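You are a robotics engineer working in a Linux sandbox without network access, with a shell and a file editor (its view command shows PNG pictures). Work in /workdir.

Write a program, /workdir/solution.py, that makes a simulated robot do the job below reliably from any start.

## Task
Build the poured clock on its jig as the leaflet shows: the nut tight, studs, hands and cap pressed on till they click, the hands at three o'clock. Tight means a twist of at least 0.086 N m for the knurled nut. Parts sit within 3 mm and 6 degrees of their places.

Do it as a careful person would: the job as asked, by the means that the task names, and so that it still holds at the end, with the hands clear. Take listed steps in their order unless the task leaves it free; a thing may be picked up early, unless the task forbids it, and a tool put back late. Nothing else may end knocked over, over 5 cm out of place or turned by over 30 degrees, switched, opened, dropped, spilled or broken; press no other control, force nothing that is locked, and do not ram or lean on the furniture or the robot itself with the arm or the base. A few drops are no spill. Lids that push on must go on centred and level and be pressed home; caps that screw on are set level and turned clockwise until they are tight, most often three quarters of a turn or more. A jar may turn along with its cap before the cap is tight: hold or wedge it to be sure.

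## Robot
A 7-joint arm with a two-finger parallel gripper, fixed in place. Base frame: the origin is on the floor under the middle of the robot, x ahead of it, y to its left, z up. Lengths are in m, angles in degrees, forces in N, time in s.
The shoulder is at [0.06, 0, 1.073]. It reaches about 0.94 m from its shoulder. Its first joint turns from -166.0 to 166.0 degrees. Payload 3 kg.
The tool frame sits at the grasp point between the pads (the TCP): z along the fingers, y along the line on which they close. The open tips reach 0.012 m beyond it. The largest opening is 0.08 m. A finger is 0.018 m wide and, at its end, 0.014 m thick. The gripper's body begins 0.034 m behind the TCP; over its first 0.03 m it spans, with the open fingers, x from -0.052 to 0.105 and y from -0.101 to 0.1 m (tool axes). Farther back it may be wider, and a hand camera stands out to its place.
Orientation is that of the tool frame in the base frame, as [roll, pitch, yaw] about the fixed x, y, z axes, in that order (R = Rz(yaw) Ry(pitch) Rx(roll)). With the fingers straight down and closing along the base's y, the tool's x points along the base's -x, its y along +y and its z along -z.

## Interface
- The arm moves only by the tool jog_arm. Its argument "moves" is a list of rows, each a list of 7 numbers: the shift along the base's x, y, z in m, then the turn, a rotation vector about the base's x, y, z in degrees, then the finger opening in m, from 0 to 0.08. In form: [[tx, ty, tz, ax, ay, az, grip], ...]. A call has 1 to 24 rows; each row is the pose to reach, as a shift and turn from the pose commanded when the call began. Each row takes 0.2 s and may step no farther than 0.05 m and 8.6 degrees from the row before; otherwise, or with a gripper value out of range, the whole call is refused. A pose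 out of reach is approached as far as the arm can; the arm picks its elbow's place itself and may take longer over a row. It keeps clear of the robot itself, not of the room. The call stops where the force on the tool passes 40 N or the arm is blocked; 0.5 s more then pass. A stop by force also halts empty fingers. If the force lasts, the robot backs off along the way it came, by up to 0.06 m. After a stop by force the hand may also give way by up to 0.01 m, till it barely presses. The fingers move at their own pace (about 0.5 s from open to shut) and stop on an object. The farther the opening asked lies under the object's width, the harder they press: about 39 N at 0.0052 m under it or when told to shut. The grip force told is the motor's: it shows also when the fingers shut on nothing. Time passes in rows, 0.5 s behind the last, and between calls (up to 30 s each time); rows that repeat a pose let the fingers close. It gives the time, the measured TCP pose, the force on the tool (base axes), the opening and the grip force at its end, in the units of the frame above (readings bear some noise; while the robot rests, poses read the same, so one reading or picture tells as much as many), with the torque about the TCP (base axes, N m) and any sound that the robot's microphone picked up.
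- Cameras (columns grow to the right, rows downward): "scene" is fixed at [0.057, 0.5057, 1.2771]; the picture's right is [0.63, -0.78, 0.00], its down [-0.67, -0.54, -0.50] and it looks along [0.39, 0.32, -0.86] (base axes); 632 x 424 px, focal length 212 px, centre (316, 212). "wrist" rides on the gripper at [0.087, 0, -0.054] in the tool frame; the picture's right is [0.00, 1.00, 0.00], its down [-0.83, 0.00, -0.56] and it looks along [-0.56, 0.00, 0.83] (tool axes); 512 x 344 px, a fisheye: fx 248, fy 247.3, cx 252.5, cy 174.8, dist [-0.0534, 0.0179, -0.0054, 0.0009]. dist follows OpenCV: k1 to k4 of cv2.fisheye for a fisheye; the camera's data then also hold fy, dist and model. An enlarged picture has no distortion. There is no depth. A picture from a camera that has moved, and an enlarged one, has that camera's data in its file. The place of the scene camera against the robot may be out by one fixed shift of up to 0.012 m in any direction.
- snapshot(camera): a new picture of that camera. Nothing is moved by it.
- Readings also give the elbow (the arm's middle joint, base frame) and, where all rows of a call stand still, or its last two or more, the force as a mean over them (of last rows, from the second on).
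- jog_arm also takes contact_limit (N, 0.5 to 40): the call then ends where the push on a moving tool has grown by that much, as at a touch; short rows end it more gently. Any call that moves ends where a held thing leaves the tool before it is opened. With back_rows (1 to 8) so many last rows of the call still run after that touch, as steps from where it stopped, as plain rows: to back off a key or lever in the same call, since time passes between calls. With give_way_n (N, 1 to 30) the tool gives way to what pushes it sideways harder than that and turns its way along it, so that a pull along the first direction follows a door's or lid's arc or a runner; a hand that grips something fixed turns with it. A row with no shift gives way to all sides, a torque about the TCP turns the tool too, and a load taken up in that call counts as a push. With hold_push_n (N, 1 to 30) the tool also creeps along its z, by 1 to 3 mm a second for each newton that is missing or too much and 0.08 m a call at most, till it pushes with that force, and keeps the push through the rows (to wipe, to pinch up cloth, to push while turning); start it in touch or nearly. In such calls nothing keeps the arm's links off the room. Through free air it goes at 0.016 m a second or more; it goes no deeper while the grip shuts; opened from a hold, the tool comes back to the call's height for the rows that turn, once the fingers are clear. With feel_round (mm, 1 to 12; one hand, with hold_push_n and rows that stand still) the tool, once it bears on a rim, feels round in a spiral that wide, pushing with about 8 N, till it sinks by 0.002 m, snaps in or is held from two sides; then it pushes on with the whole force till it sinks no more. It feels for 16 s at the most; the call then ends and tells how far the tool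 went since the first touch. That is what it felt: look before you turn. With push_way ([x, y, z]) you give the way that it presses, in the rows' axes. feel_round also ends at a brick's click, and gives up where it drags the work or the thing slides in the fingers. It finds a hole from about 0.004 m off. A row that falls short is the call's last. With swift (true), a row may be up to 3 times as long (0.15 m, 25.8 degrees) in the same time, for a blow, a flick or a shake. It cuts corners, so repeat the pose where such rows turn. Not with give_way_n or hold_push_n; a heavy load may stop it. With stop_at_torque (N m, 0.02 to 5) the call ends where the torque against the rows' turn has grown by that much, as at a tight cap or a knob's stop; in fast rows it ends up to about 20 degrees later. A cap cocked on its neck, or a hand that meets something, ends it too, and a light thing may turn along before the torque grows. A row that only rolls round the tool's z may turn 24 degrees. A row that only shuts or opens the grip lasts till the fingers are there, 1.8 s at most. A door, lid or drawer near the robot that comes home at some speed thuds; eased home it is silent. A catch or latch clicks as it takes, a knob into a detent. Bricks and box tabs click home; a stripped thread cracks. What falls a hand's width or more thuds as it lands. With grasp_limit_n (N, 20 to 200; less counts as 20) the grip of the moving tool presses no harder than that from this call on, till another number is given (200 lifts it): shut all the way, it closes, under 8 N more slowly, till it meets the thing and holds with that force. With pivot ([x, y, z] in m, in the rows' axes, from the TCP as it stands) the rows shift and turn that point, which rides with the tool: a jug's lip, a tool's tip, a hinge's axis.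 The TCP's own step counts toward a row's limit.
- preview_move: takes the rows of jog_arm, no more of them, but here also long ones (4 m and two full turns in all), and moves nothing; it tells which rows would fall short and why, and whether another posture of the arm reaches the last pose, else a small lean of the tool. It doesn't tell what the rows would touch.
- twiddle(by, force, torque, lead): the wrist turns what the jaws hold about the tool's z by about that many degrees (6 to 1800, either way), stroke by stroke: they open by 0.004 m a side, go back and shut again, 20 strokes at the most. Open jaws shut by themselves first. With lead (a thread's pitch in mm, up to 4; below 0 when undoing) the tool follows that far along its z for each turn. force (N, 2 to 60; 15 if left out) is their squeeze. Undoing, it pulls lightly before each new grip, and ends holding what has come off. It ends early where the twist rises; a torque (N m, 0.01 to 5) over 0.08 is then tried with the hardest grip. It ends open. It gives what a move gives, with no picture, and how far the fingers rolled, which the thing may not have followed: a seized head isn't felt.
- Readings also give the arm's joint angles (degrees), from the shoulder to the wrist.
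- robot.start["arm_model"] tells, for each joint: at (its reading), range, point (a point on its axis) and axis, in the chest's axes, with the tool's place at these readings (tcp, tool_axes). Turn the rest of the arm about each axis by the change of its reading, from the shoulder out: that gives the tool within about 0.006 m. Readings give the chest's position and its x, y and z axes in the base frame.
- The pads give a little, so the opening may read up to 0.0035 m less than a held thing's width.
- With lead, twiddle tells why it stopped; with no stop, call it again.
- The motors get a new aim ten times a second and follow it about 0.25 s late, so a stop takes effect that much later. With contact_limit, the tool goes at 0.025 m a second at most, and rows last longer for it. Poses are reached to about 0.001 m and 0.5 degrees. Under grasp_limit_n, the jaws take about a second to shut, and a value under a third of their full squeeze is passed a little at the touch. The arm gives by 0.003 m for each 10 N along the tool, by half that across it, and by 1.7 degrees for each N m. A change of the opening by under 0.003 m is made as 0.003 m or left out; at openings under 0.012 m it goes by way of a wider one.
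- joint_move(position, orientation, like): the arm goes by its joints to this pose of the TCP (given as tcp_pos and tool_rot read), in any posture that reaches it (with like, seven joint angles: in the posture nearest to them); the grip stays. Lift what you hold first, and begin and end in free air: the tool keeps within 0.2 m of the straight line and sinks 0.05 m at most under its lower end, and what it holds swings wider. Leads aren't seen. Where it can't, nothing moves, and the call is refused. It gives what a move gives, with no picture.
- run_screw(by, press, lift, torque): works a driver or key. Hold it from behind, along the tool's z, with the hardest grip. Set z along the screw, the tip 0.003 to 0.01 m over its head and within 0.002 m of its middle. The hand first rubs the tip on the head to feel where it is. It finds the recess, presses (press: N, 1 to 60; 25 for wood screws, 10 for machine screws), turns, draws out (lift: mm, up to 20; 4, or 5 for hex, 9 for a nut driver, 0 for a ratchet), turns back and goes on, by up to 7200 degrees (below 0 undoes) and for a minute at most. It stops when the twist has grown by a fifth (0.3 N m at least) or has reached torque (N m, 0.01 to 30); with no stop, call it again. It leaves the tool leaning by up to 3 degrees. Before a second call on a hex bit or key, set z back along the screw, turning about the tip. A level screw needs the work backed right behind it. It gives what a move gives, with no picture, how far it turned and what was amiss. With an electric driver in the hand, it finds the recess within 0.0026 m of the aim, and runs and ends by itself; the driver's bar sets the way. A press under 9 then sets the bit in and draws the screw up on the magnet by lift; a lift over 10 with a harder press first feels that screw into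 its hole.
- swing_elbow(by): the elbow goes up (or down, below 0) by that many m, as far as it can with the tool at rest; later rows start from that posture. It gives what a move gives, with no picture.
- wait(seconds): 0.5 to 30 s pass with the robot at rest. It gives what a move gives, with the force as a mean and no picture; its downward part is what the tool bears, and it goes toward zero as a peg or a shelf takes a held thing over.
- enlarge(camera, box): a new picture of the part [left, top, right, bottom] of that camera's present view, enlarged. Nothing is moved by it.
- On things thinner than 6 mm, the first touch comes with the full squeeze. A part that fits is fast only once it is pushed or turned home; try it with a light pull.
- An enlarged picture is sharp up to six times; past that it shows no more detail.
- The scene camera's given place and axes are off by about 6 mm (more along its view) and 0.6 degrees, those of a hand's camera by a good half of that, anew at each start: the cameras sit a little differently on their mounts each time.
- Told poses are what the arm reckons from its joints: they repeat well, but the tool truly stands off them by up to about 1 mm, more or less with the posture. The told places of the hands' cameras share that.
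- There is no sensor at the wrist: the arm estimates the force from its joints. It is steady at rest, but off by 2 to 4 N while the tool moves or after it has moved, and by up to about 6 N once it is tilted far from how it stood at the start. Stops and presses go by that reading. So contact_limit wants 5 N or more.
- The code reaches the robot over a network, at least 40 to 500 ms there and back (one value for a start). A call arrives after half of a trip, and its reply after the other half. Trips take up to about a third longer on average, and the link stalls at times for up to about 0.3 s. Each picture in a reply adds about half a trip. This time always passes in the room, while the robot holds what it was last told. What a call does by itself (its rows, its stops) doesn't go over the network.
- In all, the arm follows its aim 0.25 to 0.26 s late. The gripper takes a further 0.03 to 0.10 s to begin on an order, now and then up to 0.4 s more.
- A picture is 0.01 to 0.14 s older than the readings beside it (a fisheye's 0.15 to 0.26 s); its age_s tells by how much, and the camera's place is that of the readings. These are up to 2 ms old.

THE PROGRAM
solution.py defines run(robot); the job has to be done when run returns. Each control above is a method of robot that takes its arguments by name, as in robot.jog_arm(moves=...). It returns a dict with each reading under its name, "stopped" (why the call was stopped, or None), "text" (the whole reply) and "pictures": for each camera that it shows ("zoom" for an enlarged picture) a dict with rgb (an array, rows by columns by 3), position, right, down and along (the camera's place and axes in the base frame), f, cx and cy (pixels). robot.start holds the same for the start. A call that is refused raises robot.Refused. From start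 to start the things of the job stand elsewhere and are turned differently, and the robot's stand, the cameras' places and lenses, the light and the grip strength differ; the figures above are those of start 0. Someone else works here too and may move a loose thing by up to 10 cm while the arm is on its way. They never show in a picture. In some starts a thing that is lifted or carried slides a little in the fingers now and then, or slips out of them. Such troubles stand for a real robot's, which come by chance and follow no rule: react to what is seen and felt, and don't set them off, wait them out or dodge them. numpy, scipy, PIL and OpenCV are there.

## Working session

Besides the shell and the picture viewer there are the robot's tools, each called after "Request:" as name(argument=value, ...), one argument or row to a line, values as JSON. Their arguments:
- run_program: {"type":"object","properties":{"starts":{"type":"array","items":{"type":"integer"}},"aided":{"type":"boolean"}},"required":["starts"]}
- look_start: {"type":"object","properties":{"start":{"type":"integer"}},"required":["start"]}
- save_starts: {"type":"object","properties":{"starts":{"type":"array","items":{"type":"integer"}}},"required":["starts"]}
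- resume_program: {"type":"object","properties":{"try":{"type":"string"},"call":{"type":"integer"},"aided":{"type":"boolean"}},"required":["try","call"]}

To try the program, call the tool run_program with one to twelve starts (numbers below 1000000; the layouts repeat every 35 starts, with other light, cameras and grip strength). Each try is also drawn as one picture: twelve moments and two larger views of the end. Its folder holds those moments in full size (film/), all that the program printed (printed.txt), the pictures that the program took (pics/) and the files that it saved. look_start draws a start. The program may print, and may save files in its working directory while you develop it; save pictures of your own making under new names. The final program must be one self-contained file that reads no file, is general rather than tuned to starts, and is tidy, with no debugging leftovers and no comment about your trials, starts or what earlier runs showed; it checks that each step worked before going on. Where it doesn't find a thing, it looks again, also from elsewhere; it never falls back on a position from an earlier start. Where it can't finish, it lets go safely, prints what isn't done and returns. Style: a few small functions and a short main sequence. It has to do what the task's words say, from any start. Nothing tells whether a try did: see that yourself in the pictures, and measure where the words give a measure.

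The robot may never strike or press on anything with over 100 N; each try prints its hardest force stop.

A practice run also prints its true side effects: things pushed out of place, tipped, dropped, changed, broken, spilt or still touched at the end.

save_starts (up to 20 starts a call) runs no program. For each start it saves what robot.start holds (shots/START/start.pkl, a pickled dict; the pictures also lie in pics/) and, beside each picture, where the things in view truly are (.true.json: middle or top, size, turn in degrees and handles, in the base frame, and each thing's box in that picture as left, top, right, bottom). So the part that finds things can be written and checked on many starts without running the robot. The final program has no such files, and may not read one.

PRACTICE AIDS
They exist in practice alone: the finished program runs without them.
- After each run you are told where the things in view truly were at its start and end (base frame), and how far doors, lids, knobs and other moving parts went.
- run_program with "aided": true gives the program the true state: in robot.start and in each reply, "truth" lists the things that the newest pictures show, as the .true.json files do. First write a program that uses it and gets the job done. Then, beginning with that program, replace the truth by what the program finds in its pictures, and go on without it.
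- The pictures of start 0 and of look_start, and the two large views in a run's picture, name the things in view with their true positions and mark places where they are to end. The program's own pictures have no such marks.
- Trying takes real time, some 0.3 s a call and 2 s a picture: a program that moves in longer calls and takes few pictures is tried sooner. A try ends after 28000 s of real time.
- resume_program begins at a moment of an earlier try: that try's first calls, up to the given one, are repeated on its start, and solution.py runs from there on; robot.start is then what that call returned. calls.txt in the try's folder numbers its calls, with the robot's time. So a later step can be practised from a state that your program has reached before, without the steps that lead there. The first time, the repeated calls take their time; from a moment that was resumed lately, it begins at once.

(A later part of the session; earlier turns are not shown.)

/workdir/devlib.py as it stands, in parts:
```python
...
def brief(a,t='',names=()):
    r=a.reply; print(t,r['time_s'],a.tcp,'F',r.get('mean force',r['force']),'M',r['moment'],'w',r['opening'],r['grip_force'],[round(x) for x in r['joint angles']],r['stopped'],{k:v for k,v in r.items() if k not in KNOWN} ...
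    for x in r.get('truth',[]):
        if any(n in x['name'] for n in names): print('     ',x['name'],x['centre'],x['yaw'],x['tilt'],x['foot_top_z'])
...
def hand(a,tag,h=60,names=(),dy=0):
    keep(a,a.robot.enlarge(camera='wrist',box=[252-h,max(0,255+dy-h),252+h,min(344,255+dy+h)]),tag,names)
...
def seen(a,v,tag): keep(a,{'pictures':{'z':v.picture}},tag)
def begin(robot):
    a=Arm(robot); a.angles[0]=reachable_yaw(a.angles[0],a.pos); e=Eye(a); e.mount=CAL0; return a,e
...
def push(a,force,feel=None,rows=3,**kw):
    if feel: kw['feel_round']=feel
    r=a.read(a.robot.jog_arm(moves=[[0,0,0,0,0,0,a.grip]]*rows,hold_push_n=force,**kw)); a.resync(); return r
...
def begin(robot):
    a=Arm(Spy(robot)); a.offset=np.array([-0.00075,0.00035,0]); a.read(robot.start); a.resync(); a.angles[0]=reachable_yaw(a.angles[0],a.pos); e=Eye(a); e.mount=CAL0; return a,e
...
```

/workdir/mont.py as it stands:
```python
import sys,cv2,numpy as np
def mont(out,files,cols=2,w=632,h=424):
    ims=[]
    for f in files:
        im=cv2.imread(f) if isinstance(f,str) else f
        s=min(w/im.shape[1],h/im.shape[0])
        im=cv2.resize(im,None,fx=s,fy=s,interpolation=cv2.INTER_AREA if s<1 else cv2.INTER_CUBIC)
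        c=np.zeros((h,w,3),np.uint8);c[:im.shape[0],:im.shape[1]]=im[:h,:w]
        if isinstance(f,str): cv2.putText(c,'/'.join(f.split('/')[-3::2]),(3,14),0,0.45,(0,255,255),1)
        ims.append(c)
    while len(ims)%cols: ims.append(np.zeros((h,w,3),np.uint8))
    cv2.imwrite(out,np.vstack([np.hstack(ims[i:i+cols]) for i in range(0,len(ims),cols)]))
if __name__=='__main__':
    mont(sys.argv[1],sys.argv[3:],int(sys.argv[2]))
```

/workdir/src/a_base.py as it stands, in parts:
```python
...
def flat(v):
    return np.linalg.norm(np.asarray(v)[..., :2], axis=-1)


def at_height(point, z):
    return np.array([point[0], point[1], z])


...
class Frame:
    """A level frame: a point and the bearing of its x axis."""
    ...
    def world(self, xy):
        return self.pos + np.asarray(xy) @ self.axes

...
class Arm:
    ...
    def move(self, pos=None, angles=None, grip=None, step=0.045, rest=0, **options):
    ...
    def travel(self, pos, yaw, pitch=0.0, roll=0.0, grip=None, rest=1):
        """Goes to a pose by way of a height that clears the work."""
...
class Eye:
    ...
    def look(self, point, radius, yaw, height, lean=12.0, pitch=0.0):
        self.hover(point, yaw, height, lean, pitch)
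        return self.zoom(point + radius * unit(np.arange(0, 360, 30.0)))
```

```bash
cd /workdir && ls && cat src/a_base.py
```

```text
ba.py
cal0.npy
cal0b.npy
devlib.py
g1.py
g2.py
geo.py
ik.py
lay.pkl
lay.py
lib0.py
m1.py
m2.py
m3.py
m4.py
m5.py
m6.py
m7.py
mont.py
off.py
pics
runs
s1.py
s2.py
shots
show.py
solution.py
src
start0
t1.py
t2.py
t3.py
x1.py
x2.py
x3.py
x4.py
x5.py
x6.py
x7.py
"""Builds the poured clock on its jig, step by step as the leaflet shows."""
from types import SimpleNamespace as Record

import cv2
import numpy as np
from scipy import ndimage
from scipy.optimize import least_squares
from scipy.spatial.transform import Rotation

# Heights over the floor and sizes of the kit, in m.
TABLE = 0.740
TIPS = 0.012
UP = np.array([0.0, 0.0, 1.0])
SHOULDER = np.array([0.06, 0.0, 1.073])
CAMERA_AT = np.array([0.0866, 0.0, -0.0536])
CAMERA_AXES = np.array([[0.0, -0.827, -0.5622], [1.0, 0.0, 0.0], [0.0, -0.5622, 0.827]])
TRAVEL = 0.86


class Trouble(Exception):
    """A step that could not be done."""


# ---------------------------------------------------------------- geometry

def unit(degrees):
    a = np.radians(degrees)
    return np.stack([np.cos(a), np.sin(a), 0 * a], -1)


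def bearing(v):
    return np.degrees(np.arctan2(v[1], v[0]))


def wrap(degrees, period=360):
    return (degrees + period / 2) % period - period / 2


def flat(v):
    return np.linalg.norm(np.asarray(v)[..., :2], axis=-1)


def at_height(point, z):
    return np.array([point[0], point[1], z])


def tool_axes(yaw, pitch=0.0, roll=0.0):
    """Fingers down with the camera looking along yaw, then pitched and rolled about the tool's own axes."""
    return Rotation.from_euler('ZYX', [yaw, 180 + pitch, roll], degrees=True).as_matrix()


class Frame:
    """A level frame: a point and the bearing of its x axis."""

    def __init__(self, pos, yaw=0.0):
        self.pos, self.yaw = np.array(pos, float), yaw
        self.axes = np.array([unit(yaw), unit(yaw + 90)])

    def world(self, xy):
        return self.pos + np.asarray(xy) @ self.axes

    def local(self, points):
        return (np.asarray(points) - self.pos) @ self.axes.T

    def lifted(self, z):
        return Frame(at_height(self.pos, z), self.yaw)


# ---------------------------------------------------------------- motion

class Arm:
    """Keeps track of the commanded pose: a position and (yaw, pitch, roll)."""

    def __init__(self, robot):
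        self.robot = robot
        self.grip = robot.start['opening']
        self.angles, self.offset = np.zeros(3), np.zeros(3)
        self.read(robot.start)
        self.resync()

    def read(self, reply):
        self.reply = reply
        self.tcp = reply['tcp_pos'] + self.offset
        self.axes = Rotation.from_euler('xyz', reply['tool_rot'], degrees=True).as_matrix()
        self.opening = reply['opening']
        return reply

    def resync(self):
        """After a stop the commanded pose is where the tool got to."""
        level = self.axes @ Rotation.from_euler('x', -self.angles[2], degrees=True).as_matrix()
        self.angles = self.angles + [wrap(bearing(level[:, 1]) - 90 - self.angles[0]), 0, 0]
        self.pos = self.tcp.copy()

    def follow(self, poses, **options):
        """Runs through (position, angles, opening) rows; tells whether the last one was reached."""
        for first in range(0, len(poses), 24):
            part, start = poses[first:first + 24], tool_axes(*self.angles)
            rows = [[*(p - self.pos), *Rotation.from_matrix(tool_axes(*a) @ start.T).as_rotvec(degrees=True), g]
                    for p, a, g in part]
            reply = self.read(self.robot.jog_arm(moves=np.array(rows).tolist(), **options))
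            self.pos, self.angles, self.grip = part[-1]
            if reply['stopped'] or np.linalg.norm(self.pos - self.tcp) > 0.015:
                self.angles = min((a for _, a, _ in part), key=lambda a: np.abs(tool_axes(*a) - self.axes).sum())
                self.resync()
                return False
        return True

    def move(self, pos=None, angles=None, grip=None, step=0.045, rest=0, **options):
        pos = self.pos if pos is None else np.array(pos, float)
        angles = self.angles if angles is None else np.array(angles, float)
        grip = self.grip if grip is None else grip
        count = int(max(np.linalg.norm(pos - self.pos) / step, np.linalg.norm(angles - self.angles) / 8)) + 1
        shares = list(np.arange(1, count + 1) / count) + [1.0] * rest
        return self.follow([(self.pos + (pos - self.pos) * s, self.angles + (angles - self.angles) * s, grip)
                            for s in shares], **options)

    def travel(self, pos, yaw, pitch=0.0, roll=0.0, grip=None, rest=1):
        """Goes to a pose by way of a height that clears the work."""
        angles = [reachable_yaw(yaw, pos), pitch, roll]
        high = max(TRAVEL, min(self.pos[2], pos[2]))
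        if self.pos[2] < high - 0.005:
            self.move(at_height(self.pos, high))
        if pos[2] < high - 0.005:
            self.move(at_height(pos, high), angles, grip)
        return self.move(pos, angles, grip, rest=rest)


def reachable_yaw(yaw, pos):
    """The same bearing, counted so that the last joint stays near the middle of its range."""
    middle = bearing(pos - SHOULDER) + 45
    return middle + wrap(yaw - middle)


# ---------------------------------------------------------------- pictures

class View:
    """A picture with its camera; mount is the camera's offset from its told pose (shift, turn)."""

    def __init__(self, picture, mount=np.zeros(6)):
        self.picture = picture
        self.rgb = picture['rgb'].astype(np.float32)
        told = Rotation.from_matrix(np.array([picture['right'], picture['down'], picture['along']]).T)
        self.told = np.array(picture['position']), told.as_matrix()
        self.remount(mount)

    def remount(self, mount):
        pos, axes = self.told
        self.pos, self.axes = pos + axes @ mount[:3], axes @ cv2.Rodrigues(mount[3:])[0]
        return self

    def tool(self):
        """Place and axes of the tool when the picture was taken."""
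        pos, axes = self.told
        return pos - axes @ CAMERA_AXES.T @ CAMERA_AT, axes @ CAMERA_AXES.T

    def pixels(self, points):
        return lens(self.picture, (np.asarray(points) - self.pos) @ self.axes)

    def colours(self, points):
        """The colours seen at a grid of points; black where the picture does not reach."""
        return self.sample(self.pixels(points))

    def sample(self, uv):
        if not uv.size:
            return np.zeros((*uv.shape[:-1], 3))
        return cv2.remap(self.rgb, uv.astype(np.float32), None, cv2.INTER_LINEAR)

    def plan(self, frame, half, step):
        """The level plane of a frame as seen from above, and the point under each of its pixels."""
        line = np.arange(-round(half / step), round(half / step) + 1) * step
        points = frame.world(np.stack(np.meshgrid(line, line), -1))
        return self.colours(points), points

    def slide(self, point, z):
        """The point at height z that lies on the same line of sight."""
        return self.pos + (point - self.pos) * (z - self.pos[2]) / (point[2] - self.pos[2])


def lens(picture, v):
    """Pixels of points that are given in the camera's axes."""
    if picture.get('model') == 'fisheye':
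        side = flat(v) + 1e-12
        angle = np.minimum(np.arctan2(side, v[..., 2]), 1.5)
        scale = angle * np.polyval([*picture['dist'][::-1], 1], angle ** 2) / side
    else:
        scale = 1 / np.maximum(v[..., 2], 1e-4)
    return v[..., :2] * scale[..., None] * [picture['f'], picture.get('fy', picture['f'])] + [picture['cx'] - 0.5, picture['cy'] - 0.5]


class Eye:
    """The camera on the hand."""

    def __init__(self, arm):
        self.arm, self.mount = arm, np.zeros(6)
        self.optics = arm.robot.snapshot(camera='wrist')['pictures']['wrist']

    def wide(self):
        return View(self.arm.robot.snapshot(camera='wrist')['pictures']['wrist'], self.mount)

    def zoom(self, points):
        """An enlarged picture that holds these points."""
        uv = lens(self.optics, ((points - self.arm.tcp) @ self.arm.axes - CAMERA_AT) @ CAMERA_AXES)
        size = np.array(self.optics['rgb'].shape[1::-1])
        middle = np.clip((uv.min(0) + uv.max(0)) / 2, 20, size - 20)
        half = np.maximum(np.ptp(uv, axis=0) / 2, 20)
        box = np.clip([middle - half, middle + half], 0, size).ravel()
        return View(self.arm.robot.enlarge(camera='wrist', box=[int(b) for b in box])['pictures']['zoom'], self.mount)

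    def hover(self, point, yaw, height, lean=12.0, pitch=0.0):
        """Sets the camera this high over a point, which it then sees lean degrees off the vertical."""
        camera = point + height * (UP - unit(yaw) * np.tan(np.radians(lean)))
        self.arm.travel(camera - tool_axes(yaw, pitch) @ CAMERA_AT, yaw, pitch, rest=2)

    def look(self, point, radius, yaw, height, lean=12.0, pitch=0.0):
        self.hover(point, yaw, height, lean, pitch)
        return self.zoom(point + radius * unit(np.arange(0, 360, 30.0)))
```

```bash
cd /workdir && cat src/b_fit.py devlib.py && cat x5.py && cat off.py show.py
```

```text
# ---------------------------------------------------------------- fitting outlines

def disc(radius, *heights, at=(0.0, 0.0)):
    """Corners of a disc, or with two heights of a cylinder."""
    return np.concatenate([radius * unit(np.arange(0, 360, 10.0)) + [*at, z] for z in heights])


def block(xs, ys, zs):
    return np.array([[x, y, z] for x in xs for y in ys for z in zs])


def placed(solids, pos, axes=np.eye(3)):
    return [pos + solid @ axes.T for solid in solids]


def turned(*rotvec):
    return cv2.Rodrigues(np.radians(rotvec))[0]


def rim_marks(view, solids, covers):
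    """Marks along the solids' joint outline: their weights on all corners, and their outward normals."""
    pixels = [view.pixels(solid).astype(np.float32) for solid in [*solids, *covers]]
    hulls = [cv2.convexHull(uv, returnPoints=False)[:, 0] for uv in pixels]
    firsts = np.cumsum([0] + [len(solid) for solid in solids])
    size = np.array(view.rgb.shape[1::-1])
    weights, normals = [], []
    for k in range(len(solids)):
        a, b = hulls[k], np.roll(hulls[k], -1)
        sides = pixels[k][b] - pixels[k][a]
        ends = np.cumsum(flat(sides))
        spots = np.linspace(0, ends[-1], int(np.clip(ends[-1] / 4, 24, 300)), endpoint=False)
        side = np.searchsorted(ends, spots, side='right')
        share = 1 - (ends[side] - spots) / flat(sides)[side]
        uv = pixels[k][a[side]] + share[:, None] * sides[side]
        free = np.all((uv > 3) & (uv < size - 4), axis=1)
        for other in set(range(len(pixels))) - {k}:
            free &= [cv2.pointPolygonTest(pixels[other][hulls[other]], (x, y), True) < -2 for x, y in uv.tolist()]
        mix = np.zeros((len(spots), firsts[-1]))
        mix[np.arange(len(spots)), firsts[k] + a[side]] = 1 - share
        mix[np.arange(len(spots)), firsts[k] + b[side]] = share
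        weights.append(mix[free])
        normals.append((sides[side] / flat(sides)[side, None] @ [[0, -1], [1, 0]])[free])
    return np.concatenate(weights), np.concatenate(normals)


def trace(view, solids, covers, shade, reach):
    """The edges that the picture shows within reach of an outline; shade is higher inside than outside."""
    mix, normals = rim_marks(view, solids, covers)
    points = mix @ np.concatenate(solids)
    scale = (points - view.pos) @ view.axes[:, 2] / view.picture['f']
    steps = np.linspace(-1, 1, 41) * np.maximum(reach / scale, 3)[:, None]
    uv = view.pixels(points)
    lines = uv[:, None] + steps[..., None] * normals[:, None]
    strips = [lines + shift * normals[:, None, ::-1] * [1, -1] for shift in (-1.5, 0, 1.5)]
    values = shade(np.mean([view.sample(strip) for strip in strips], axis=0))
    drop = -ndimage.gaussian_filter1d(values, 1.5, axis=1, order=1) * (1 - 0.5 * np.linspace(-1, 1, 41) ** 2)
    near = np.abs(np.arange(41) - drop.argmax(1)[:, None]) < 5
    peak = np.maximum(drop - drop.max(1, keepdims=True) / 2, 0) * near + 1e-12
    found = uv + normals * ((peak * steps).sum(1) / peak.sum(1))[:, None]
    contrast = np.clip((drop * near).sum(1) / 0.15, 0, 1)
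    return Record(view=view, mix=mix, pull=normals * scale[:, None], found=found, contrast=contrast)


def fit(views, model, values, shade, spread, reaches=(0.003, 0.001, 0.0006), covers=()):
    """Fits model(values), a list of convex solids, to the pictures; spread tells how far each value may stray.

    Gives the values and the share of the outline that was seen in its place."""
    first = values = np.array(values, float)

    def gaps(trial):
        corners = np.concatenate(model(trial))
        return np.concatenate([((t.view.pixels(t.mix @ corners) - t.found) * t.pull).sum(1) for t in traces])

    for reach in reaches:
        traces = [trace(view, model(values), covers, shade, reach) for view in views]
        contrast = np.concatenate([t.contrast for t in traces])
        if len(contrast) < 10:
            return values, 0.0
        slopes = np.array([(gaps(values + d) - gaps(values)) * 100 for d in np.diag(spread) / 100]).T
        gap, change = gaps(values), np.zeros(len(values))
        for leeway in reach * np.array([1, 0.5, 0.3, 0.2, 0.15, 0.15]):
            trust = (contrast / (1 + ((gap + slopes @ change) / leeway) ** 2) ** 2)[:, None] * slopes / 0.0005 ** 2
            change = -np.linalg.solve(trust.T @ slopes + np.eye(len(values)), trust.T @ gap + (values - first) / spread)
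        values = values + change * spread
    return values, np.mean(contrast * (np.abs(gaps(values)) < 0.0003))


def light(rgb):
    return np.log(rgb.mean(-1) + 15)


def dark(rgb):
    return -light(rgb)

import pickle
np.set_printoptions(precision=4,suppress=True,linewidth=200)
LOG=[]
CAL0=np.array([-0.0005447, -0.0012599, -0.0026068, 0.0008898, 0.0050536, 0.0020169])
def brief(a,t='',names=()):
    r=a.reply; print(t,r['time_s'],a.tcp,'F',r.get('mean force',r['force']),'M',r['moment'],'w',r['opening'],r['grip_force'],[round(x) for x in r['joint angles']],r['stopped'],{k:v for k,v in r.items() if k not in KNOWN})
    for x in r.get('truth',[]):
        if any(n in x['name'] for n in names): print('     ',x['name'],x['centre'],x['yaw'],x['tilt'],x['foot_top_z'])
KNOWN={'time_s','tcp_pos','tool_rot','force','moment','opening','grip_force','joint angles','elbow','stopped','text','pictures','truth','mean force','chest position','chest axes',"joints allow a turn about the tool's z of",'arm_model'}
def keep(a,r,tag,names=()):
    c=list(r['pictures'].values())[0]; LOG.append(dict(c,tag=tag,tp=a.tcp.copy(),tR=a.axes.copy(),opening=a.opening,truth=r.get('truth')))
    for x in r.get('truth') or []:
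        if any(n in x['name'] for n in names): print('     ',tag,x['name'],x['centre'],x['yaw'],x['tilt'],x['foot_top_z'])
    pickle.dump(LOG,open('log.pkl','wb'))
def hand(a,tag,h=60,names=(),dy=0):
    keep(a,a.robot.enlarge(camera='wrist',box=[252-h,max(0,255+dy-h),252+h,min(344,255+dy+h)]),tag,names)
def scene(a,X,rad,tag,names=()):
    if not hasattr(a,'sc'): a.sc=a.robot.snapshot(camera='scene')['pictures']['scene']
    c=a.sc; v=np.array([c['right'],c['down'],c['along']])@(np.array(X)-c['position']); uv=np.array([c['cx'],c['cy']])+c['f']*v[:2]/v[2]; h=c['f']*rad/v[2]
    keep(a,a.robot.enlarge(camera='scene',box=[int(b) for b in [max(0,uv[0]-h*1.49),max(0,uv[1]-h),min(632,uv[0]+h*1.49),min(424,uv[1]+h)]]),tag,names)
def seen(a,v,tag): keep(a,{'pictures':{'z':v.picture}},tag)
def begin(robot):
    a=Arm(robot); a.angles[0]=reachable_yaw(a.angles[0],a.pos); e=Eye(a); e.mount=CAL0; return a,e
NEST=np.array([0.3069,0.5192,0]); JY=-45
def push(a,force,feel=None,rows=3,**kw):
    if feel: kw['feel_round']=feel
    r=a.read(a.robot.jog_arm(moves=[[0,0,0,0,0,0,a.grip]]*rows,hold_push_n=force,**kw)); a.resync(); return r
class Spy:
    def __init__(s,robot): s._r=robot; s.start=robot.start; s.Refused=robot.Refused; s.n=0
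    def __getattr__(s,k):
        f=getattr(s._r,k)
        def g(**kw):
            r=f(**kw); s.n+=1
            x={k:v for k,v in r.items() if k not in KNOWN and k!='stops so far' and not k.startswith('stopped in')}
            if k not in('snapshot','enlarge') and (r['stopped'] or x): print('  #',s.n,k,r.get('time_s'),r.get('tcp_pos'),'w',r.get('opening'),(r['stopped'] or '')[:110],x)
            return r
        return g
def begin(robot):
    a=Arm(Spy(robot)); a.offset=np.array([-0.00075,0.00035,0]); a.read(robot.start); a.resync(); a.angles[0]=reachable_yaw(a.angles[0],a.pos); e=Eye(a); e.mount=CAL0; return a,e
def scoop(C,up,slope,w):
    ang=np.array([up+90,0,90-slope]); A=tool_axes(*ang); n=A[:,1]*np.sign(A[2,1])
    return C+0.008*A[:,2]+w/2*n,ang,w
def run(robot):
    a,e=begin(robot); N=('brass','nut','heart'); robot=a.robot
    S=np.array([0.3072,0.5194,0]); B=np.array([0.4601,0.1333,0]); U=np.array([0.4587,0.2111,0])
    a.travel(at_height(B,0.79),41,grip=0.028); a.move(at_height(B,0.7675),step=0.005,rest=2,contact_limit=8); brief(a,'brass'); hand(a,'brass',45,N)
    a.move(grip=0.017,rest=4); brief(a,'shut'); hand(a,'shut',45,N)
    a.move(at_height(B,0.80),step=0.01,rest=1)
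    a.travel(at_height(S,0.835),45); brief(a,'over'); hand(a,'over',45,N)
    if a.opening<0.018: return
    a.move(at_height(S,0.798),step=0.003,contact_limit=6); brief(a,'down'); hand(a,'down',45,N)
    a.move(grip=0.03,rest=2); hand(a,'open',45,N); a.move(at_height(S,0.86))
    a.travel(at_height(U,0.79),41,grip=0.030); a.move(at_height(U,0.7685),step=0.005,rest=2,contact_limit=8); brief(a,'nut'); hand(a,'nut',45,N)
    a.move(grip=0.0,rest=4); brief(a,'shut'); hand(a,'shut',45,N)
    a.move(at_height(U,0.80),step=0.01,rest=1)
    a.travel(at_height(S,0.835),45); brief(a,'over'); hand(a,'over',45,N)
    if a.opening<0.018: return
    a.move(at_height(S,0.80),step=0.002,contact_limit=5); brief(a,'down'); hand(a,'down',45,N)
    r=a.read(robot.twiddle(by=360,force=15,lead=1.0)); print(r['text']); brief(a,'tw'); hand(a,'tw',45,N)
import glob,pickle,os
for f in sorted(glob.glob('/workdir/src/[a-y]_*.py')): exec(open(f).read())
from mont import mont
np.set_printoptions(precision=4,suppress=True,linewidth=200)
CAL0=np.load('/workdir/cal0.npy')
def load(run): return pickle.load(open(glob.glob(f'/workdir/runs/{run}*')[0]+'/log.pkl','rb'))
def draw(view,solids,covers=(),k=1,tag=''):
    im=cv2.resize(view.rgb[:,:,::-1].astype(np.uint8),None,fx=k,fy=k)
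    mix,n=rim_marks(view,solids,covers)
    for u in (view.pixels(mix@np.concatenate(solids))+.5)*k-.5: im[int(round(u[1])),int(round(u[0]))]=(255,0,255); cv2.circle(im,(int(u[0]*16),int(u[1]*16)),10,(255,0,255),-1,cv2.LINE_AA,4)
    for c in covers: cv2.polylines(im,[(cv2.convexHull(view.pixels(c).astype(np.float32))*k).astype(int)],True,(255,255,0))
    cv2.putText(im,tag,(3,16),0,0.6,(0,255,255),1)
    return im
import sys,pickle,glob
from mont import *
run=sys.argv[1]; 
if run=='last': run=sorted(glob.glob('runs/*'))[-1]
else: run=glob.glob(f'runs/{run}*')[0]
L=pickle.load(open(run+'/log.pkl','rb'))
idx=eval(sys.argv[2]) if len(sys.argv)>2 else range(len(L))
ims=[]
for i in idx:
    im=L[i]['rgb'][:,:,::-1].copy(); cv2.putText(im,f"{i} {L[i]['tag']} f{L[i]['f']:.0f}",(3,16),0,0.6,(0,255,255),1); ims.append(im)
cols=int(sys.argv[3]) if len(sys.argv)>3 else 3
sz=int(sys.argv[4]) if len(sys.argv)>4 else 512
mont('pics/m.png',ims,cols,sz,sz if len(sys.argv)<6 else int(sys.argv[5]))
print(len(L),[(i,c['tag']) for i,c in enumerate(L)])
```

```bash
cd /workdir && cat > x8.py <<'EOF'
def run(robot):
    a,e=begin(robot); N=('heart',); robot=a.robot
    S=np.array([0.3072,0.5194,0]); F=Frame(S,-45.5)
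    a.move(grip=0.035); a.move(at_height(a.pos,0.86))
    v=e.look(at_height(S,0.785),0.07,45,0.16); seen(a,v,'face')
    for x in robot.start['truth']: print(x['name'],x['centre'],x['yaw'],x['tilt'],x['foot_top_z'])
    P=np.array([0.381,0.284,0.763])+[-0.0009,0.0004,0]
    v=e.look(P,0.04,45,0.12); seen(a,v,'rack')
    r=robot.snapshot(camera='wrist')
    g=[x for x in r['truth'] if 'stud' in x['name'] and flat(np.array(x['centre'])-P)<0.01][0]; print(g)
    P=np.array(g['centre'])+[-0.0009,0.0004,0]
    a.travel(at_height(P,0.79),0,grip=0.025); a.move(at_height(P,0.7675),step=0.005,rest=2,contact_limit=8); brief(a,'stud'); hand(a,'stud',45,N)
    a.move(grip=0.0,rest=4); brief(a,'shut'); hand(a,'shut',45,N)
    a.move(at_height(P,0.80),step=0.01,rest=1); hand(a,'up',45,N)
    H=F.world([0,0.06])
    a.travel(at_height(H,0.812),-45+180); brief(a,'over'); hand(a,'over',45,N)
    if a.opening<0.01: return
    a.move(at_height(H,0.7985),step=0.002,contact_limit=6); brief(a,'down'); hand(a,'down',45,N)
    r=push(a,20); print(r['text']); brief(a,'push'); hand(a,'push',45,('stud',))
EOF
cat src/a_base.py src/b_fit.py devlib.py x8.py > solution.py
```

```text
(no output)
```

Request:
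resume_program(
  try="017_start0",
  call=115,
  aided=true,
)

```text
start 0: the program ran to its end; ended at 371 s after 26 calls; force stops 0; side effects: hc face is still touched; hc stud6 is still touched; picture: runs/020_start0/film.png
truly, at the start (base frame, m): clock movement middle [0.196, 0.361, 0.769], turned 120.0 degrees; heart clock face middle [0.145, 0.674, 0.776], turned -61.0 degrees; rubber washer middle [0.422, 0.179, 0.758], turned 131.0 degrees; brass washer middle [0.461, 0.133, 0.758], turned 131.0 degrees; gold hour stud middle [0.373, 0.443, 0.752], turned -68.0 degrees; gold hour stud middle [0.424, 0.426, 0.748], turned -3.0 degrees; gold hour stud middle [0.381, 0.284, 0.755], turned 138.0 degrees; gold hour stud middle [0.406, 0.261, 0.755], turned 138.0 degrees; white hour stud middle [0.411, 0.461, 0.748], turned 143.0 degrees; white hour stud middle [0.379, 0.33, 0.755], turned 138.0 degrees; white hour stud middle [0.403, 0.308, 0.755], turned 138.0 degrees; white hour stud middle [0.428, 0.286, 0.755], turned 138.0 degrees; white hour stud middle [0.516, 0.438, 0.748], turned -48.0 degrees; white hour stud middle [0.505, 0.496, 0.748], turned -2.0 degrees; white hour stud middle [0.557, 0.446, 0.748], turned 76.0 degrees; white hour stud middle [0.45, 0.311, 0.755], turned 138.0 degrees
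truly, at the end (base frame, m): clock movement middle [0.315, 0.527, 0.787], turned -45.0 degrees; heart clock face middle [0.304, 0.515, 0.781], turned -46.0 degrees; brass washer middle [0.308, 0.52, 0.786], turned 123.0 degrees; gold hour stud middle [0.424, 0.426, 0.748], turned -3.0 degrees; gold hour stud middle [0.351, 0.562, 0.787], turned -85.0 degrees; gold hour stud middle [0.406, 0.262, 0.755], turned 138.0 degrees; white hour stud middle [0.411, 0.461, 0.748], turned 143.0 degrees; white hour stud middle [0.379, 0.33, 0.755], turned 138.0 degrees; white hour stud middle [0.403, 0.308, 0.755], turned 138.0 degrees; white hour stud middle [0.428, 0.286, 0.755], turned 138.0 degrees; white hour stud middle [0.505, 0.496, 0.748], turned -2.0 degrees; knurled nut middle [0.308, 0.52, 0.791], turned 125.0 degrees; centre cap middle [0.499, 0.166, 0.763], turned 131.0 degrees; clock leaflet middle [0.508, 0.691, 0.873], turned -48.0 degrees; face rest middle [0.148, 0.675, 0.756], turned -56.0 degrees; stud rack middle [0.391, 0.319, 0.747], turned -42.0 degrees
 [0.777, 0.785]
      up heart clock face [0.304, 0.515, 0.781] -45.0 0 [0.777, 0.785]
over 365.4 [0.3499 0.5612 0.8115] F [-0.7, 0.7, 0.1] M [-0.13, 0.08, -0.11] w 0.0137 39.4 [53, 36, 10, 108, -11, 36, -66] None {}
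      over heart clock face [0.304, 0.515, 0.781] -45.0 0 [0.777, 0.785]
  # 23 jog_arm 368.1 [0.3511, 0.5611, 0.8033] w 0.0137 stopped in row 7: the force on the tool changed by as much as was asked; the commanded pose now lies on the ro {}
down 368.1 [0.3504 0.5615 0.8033] F [-0.2, 0.0, 1.1] M [0.0, -0.04, -0.04] w 0.0137 39.6 [53, 37, 10, 108, -11, 36, -65] stopped in row 7: the force on the tool changed by as much as was asked; the commanded pose now lies on the row's line, as far along as the tool got {'stopped in row 7': "the force on the tool changed by as much as was asked; the commanded pose now lies on the row's line, as far along as the tool got"}
      down heart clock face [0.304, 0.515, 0.781] -45.0 0 [0.777, 0.785]
  # 25 jog_arm 370.0 [0.351, 0.5609, 0.7966] w 0.0137  {'heard': 'snap'}
time_s: 370.0
tcp_pos: [0.351, 0.5609, 0.7966]
tool_rot: [179.9, -0.3, -44.8]
force: [0.2, -3.8, 8.0]
mean force: [-0.88, -3.6, 9.05]
moment: [-0.05, 0.22, 0.0]
opening: 0.0137
grip_force: 39.0
joint angles: [53.0, 38.2, 9.9, 107.5, -11.0, 35.4, -65.4]
elbow: [0.205, 0.2159, 1.271]
joints allow a turn about the tool's z of: [220.0, -170.0]
chest position: [-0.0001, -0.0001, 1.0731]
chest axes: [[1.0, 0.0, 0.0001], [0.0, 1.0, 0.0002], [-0.0001, -0.0002, 1.0]]
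heard: snap
push 370.0 [0.3503 0.5612 0.7966] F [-0.88, -3.6, 9.05] M [-0.05, 0.22, 0.0] w 0.0137 39.0 [53, 38, 10, 108, -11, 35, -65] None {'heard': 'snap'}
      push gold hour stud [0.373, 0.443, 0.752] -68.0 0 [0.744, 0.76]
      push gold hour stud [0.424, 0.426, 0.748] -3.0 0 [0.74, 0.756]
      push gold hour stud [0.351, 0.562, 0.787] -85.0 0 [0.778, 0.795]
      push gold hour stud [0.406, 0.262, 0.755] 138.0 0 [0.747, 0.763]
      push white hour stud [0.411, 0.461, 0.748] 143.0 0 [0.74, 0.756]
      push white hour stud [0.379, 0.33, 0.755] 138.0 0 [0.747, 0.763]
      push white hour stud [0.403, 0.308, 0.755] 138.0 0 [0.747, 0.763]
      push white hour stud [0.428, 0.286, 0.755] 138.0 0 [0.747, 0.763]
      push white hour stud [0.516, 0.438, 0.748] -48.0 0 [0.74, 0.756]
      push white hour stud [0.505, 0.496, 0.748] -2.0 0 [0.74, 0.756]
      push white hour stud [0.557, 0.446, 0.748] 76.0 0 [0.74, 0.756]
      push white hour stud [0.45, 0.311, 0.755] 138.0 0 [0.747, 0.763]
```

```bash
cd /workdir && cat runs/020_start0/printed.txt | head -60 | cut -c1-260; python show.py last "range(8)" 4 400
```

```text
clock movement [0.315, 0.527, 0.787] -44.0 0 [0.758, 0.816]
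heart clock face [0.304, 0.515, 0.781] -45.0 0 [0.777, 0.785]
brass washer [0.308, 0.519, 0.786] 123.0 0 [0.785, 0.786]
gold hour stud [0.373, 0.443, 0.752] -68.0 0 [0.744, 0.76]
gold hour stud [0.424, 0.426, 0.748] -3.0 0 [0.74, 0.756]
white hour stud [0.516, 0.438, 0.748] -48.0 0 [0.74, 0.756]
white hour stud [0.505, 0.496, 0.748] -2.0 0 [0.74, 0.756]
white hour stud [0.557, 0.446, 0.748] 76.0 0 [0.74, 0.756]
knurled nut [0.308, 0.52, 0.79] 126.0 0 [0.786, 0.794]
minute hand [0.577, 0.227, 0.76] -49.0 0 [0.757, 0.763]
stud rack [0.391, 0.319, 0.747] -42.0 0 [0.74, 0.754]
face rest [0.148, 0.675, 0.756] -56.0 0 [0.74, 0.772]
clock leaflet [0.508, 0.691, 0.873] -48.0 0 [0.74, 1.005]
parts board [0.505, 0.211, 0.75] -49.0 0 [0.74, 0.76]
{'name': 'gold hour stud', 'centre': [0.381, 0.284, 0.755], 'size': [0.015, 0.015, 0.016], 'yaw': 138.0, 'tilt': 0, 'foot_top_z': [0.747, 0.763]}
stud 353.2 [0.3797 0.2847 0.767 ] F [-0.77, 0.31, 0.82] M [-0.22, 0.08, 0.1] w 0.0246 0.1 [49, 21, -5, 148, 12, 11, 33] None {}
      stud heart clock face [0.304, 0.515, 0.781] -45.0 0 [0.777, 0.785]
shut 355.7 [0.3797 0.2847 0.767 ] F [-0.8, 0.3, 0.92] M [-0.2, 0.09, 0.08] w 0.0137 39.4 [49, 21, -5, 148, 12, 11, 33] None {}
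      shut heart clock face [0.304, 0.515, 0.781] -45.0 0 [0.777, 0.785]
      up heart clock face [0.304, 0.515, 0.781] -45.0 0 [0.777, 0.785]
over 365.4 [0.3499 0.5612 0.8115] F [-0.7, 0.7, 0.1] M [-0.13, 0.08, -0.11] w 0.0137 39.4 [53, 36, 10, 108, -11, 36, -66] None {}
      over heart clock face [0.304, 0.515, 0.781] -45.0 0 [0.777, 0.785]
  # 23 jog_arm 368.1 [0.3511, 0.5611, 0.8033] w 0.0137 stopped in row 7: the force on the tool changed by as much as was asked; the commanded pose now lies on the ro {}
down 368.1 [0.3504 0.5615 0.8033] F [-0.2, 0.0, 1.1] M [0.0, -0.04, -0.04] w 0.0137 39.6 [53, 37, 10, 108, -11, 36, -65] stopped in row 7: the force on the tool changed by as much as was asked; the commanded pose now lies on the row's line, as far along as the
      down heart clock face [0.304, 0.515, 0.781] -45.0 0 [0.777, 0.785]
  # 25 jog_arm 370.0 [0.351, 0.5609, 0.7966] w 0.0137  {'heard': 'snap'}
time_s: 370.0
tcp_pos: [0.351, 0.5609, 0.7966]
tool_rot: [179.9, -0.3, -44.8]
force: [0.2, -3.8, 8.0]
mean force: [-0.88, -3.6, 9.05]
moment: [-0.05, 0.22, 0.0]
opening: 0.0137
grip_force: 39.0
joint angles: [53.0, 38.2, 9.9, 107.5, -11.0, 35.4, -65.4]
elbow: [0.205, 0.2159, 1.271]
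joints allow a turn about the tool's z of: [220.0, -170.0]
chest position: [-0.0001, -0.0001, 1.0731]
chest axes: [[1.0, 0.0, 0.0001], [0.0, 1.0, 0.0002], [-0.0001, -0.0002, 1.0]]
heard: snap
push 370.0 [0.3503 0.5612 0.7966] F [-0.88, -3.6, 9.05] M [-0.05, 0.22, 0.0] w 0.0137 39.0 [53, 38, 10, 108, -11, 35, -65] None {'heard': 'snap'}
      push gold hour stud [0.373, 0.443, 0.752] -68.0 0 [0.744, 0.76]
      push gold hour stud [0.424, 0.426, 0.748] -3.0 0 [0.74, 0.756]
      push gold hour stud [0.351, 0.562, 0.787] -85.0 0 [0.778, 0.795]
      push gold hour stud [0.406, 0.262, 0.755] 138.0 0 [0.747, 0.763]
      push white hour stud [0.411, 0.461, 0.748] 143.0 0 [0.74, 0.756]
      push white hour stud [0.379, 0.33, 0.755] 138.0 0 [0.747, 0.763]
      push white hour stud [0.403, 0.308, 0.755] 138.0 0 [0.747, 0.763]
      push white hour stud [0.428, 0.286, 0.755] 138.0 0 [0.747, 0.763]
      push white hour stud [0.516, 0.438, 0.748] -48.0 0 [0.74, 0.756]
      push white hour stud [0.505, 0.496, 0.748] -2.0 0 [0.74, 0.756]
      push white hour stud [0.557, 0.446, 0.748] 76.0 0 [0.74, 0.756]
      push white hour stud [0.45, 0.311, 0.755] 138.0 0 [0.747, 0.763]
8 [(0, 'face'), (1, 'rack'), (2, 'stud'), (3, 'shut'), (4, 'up'), (5, 'over'), (6, 'down'), (7, 'push')]
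```

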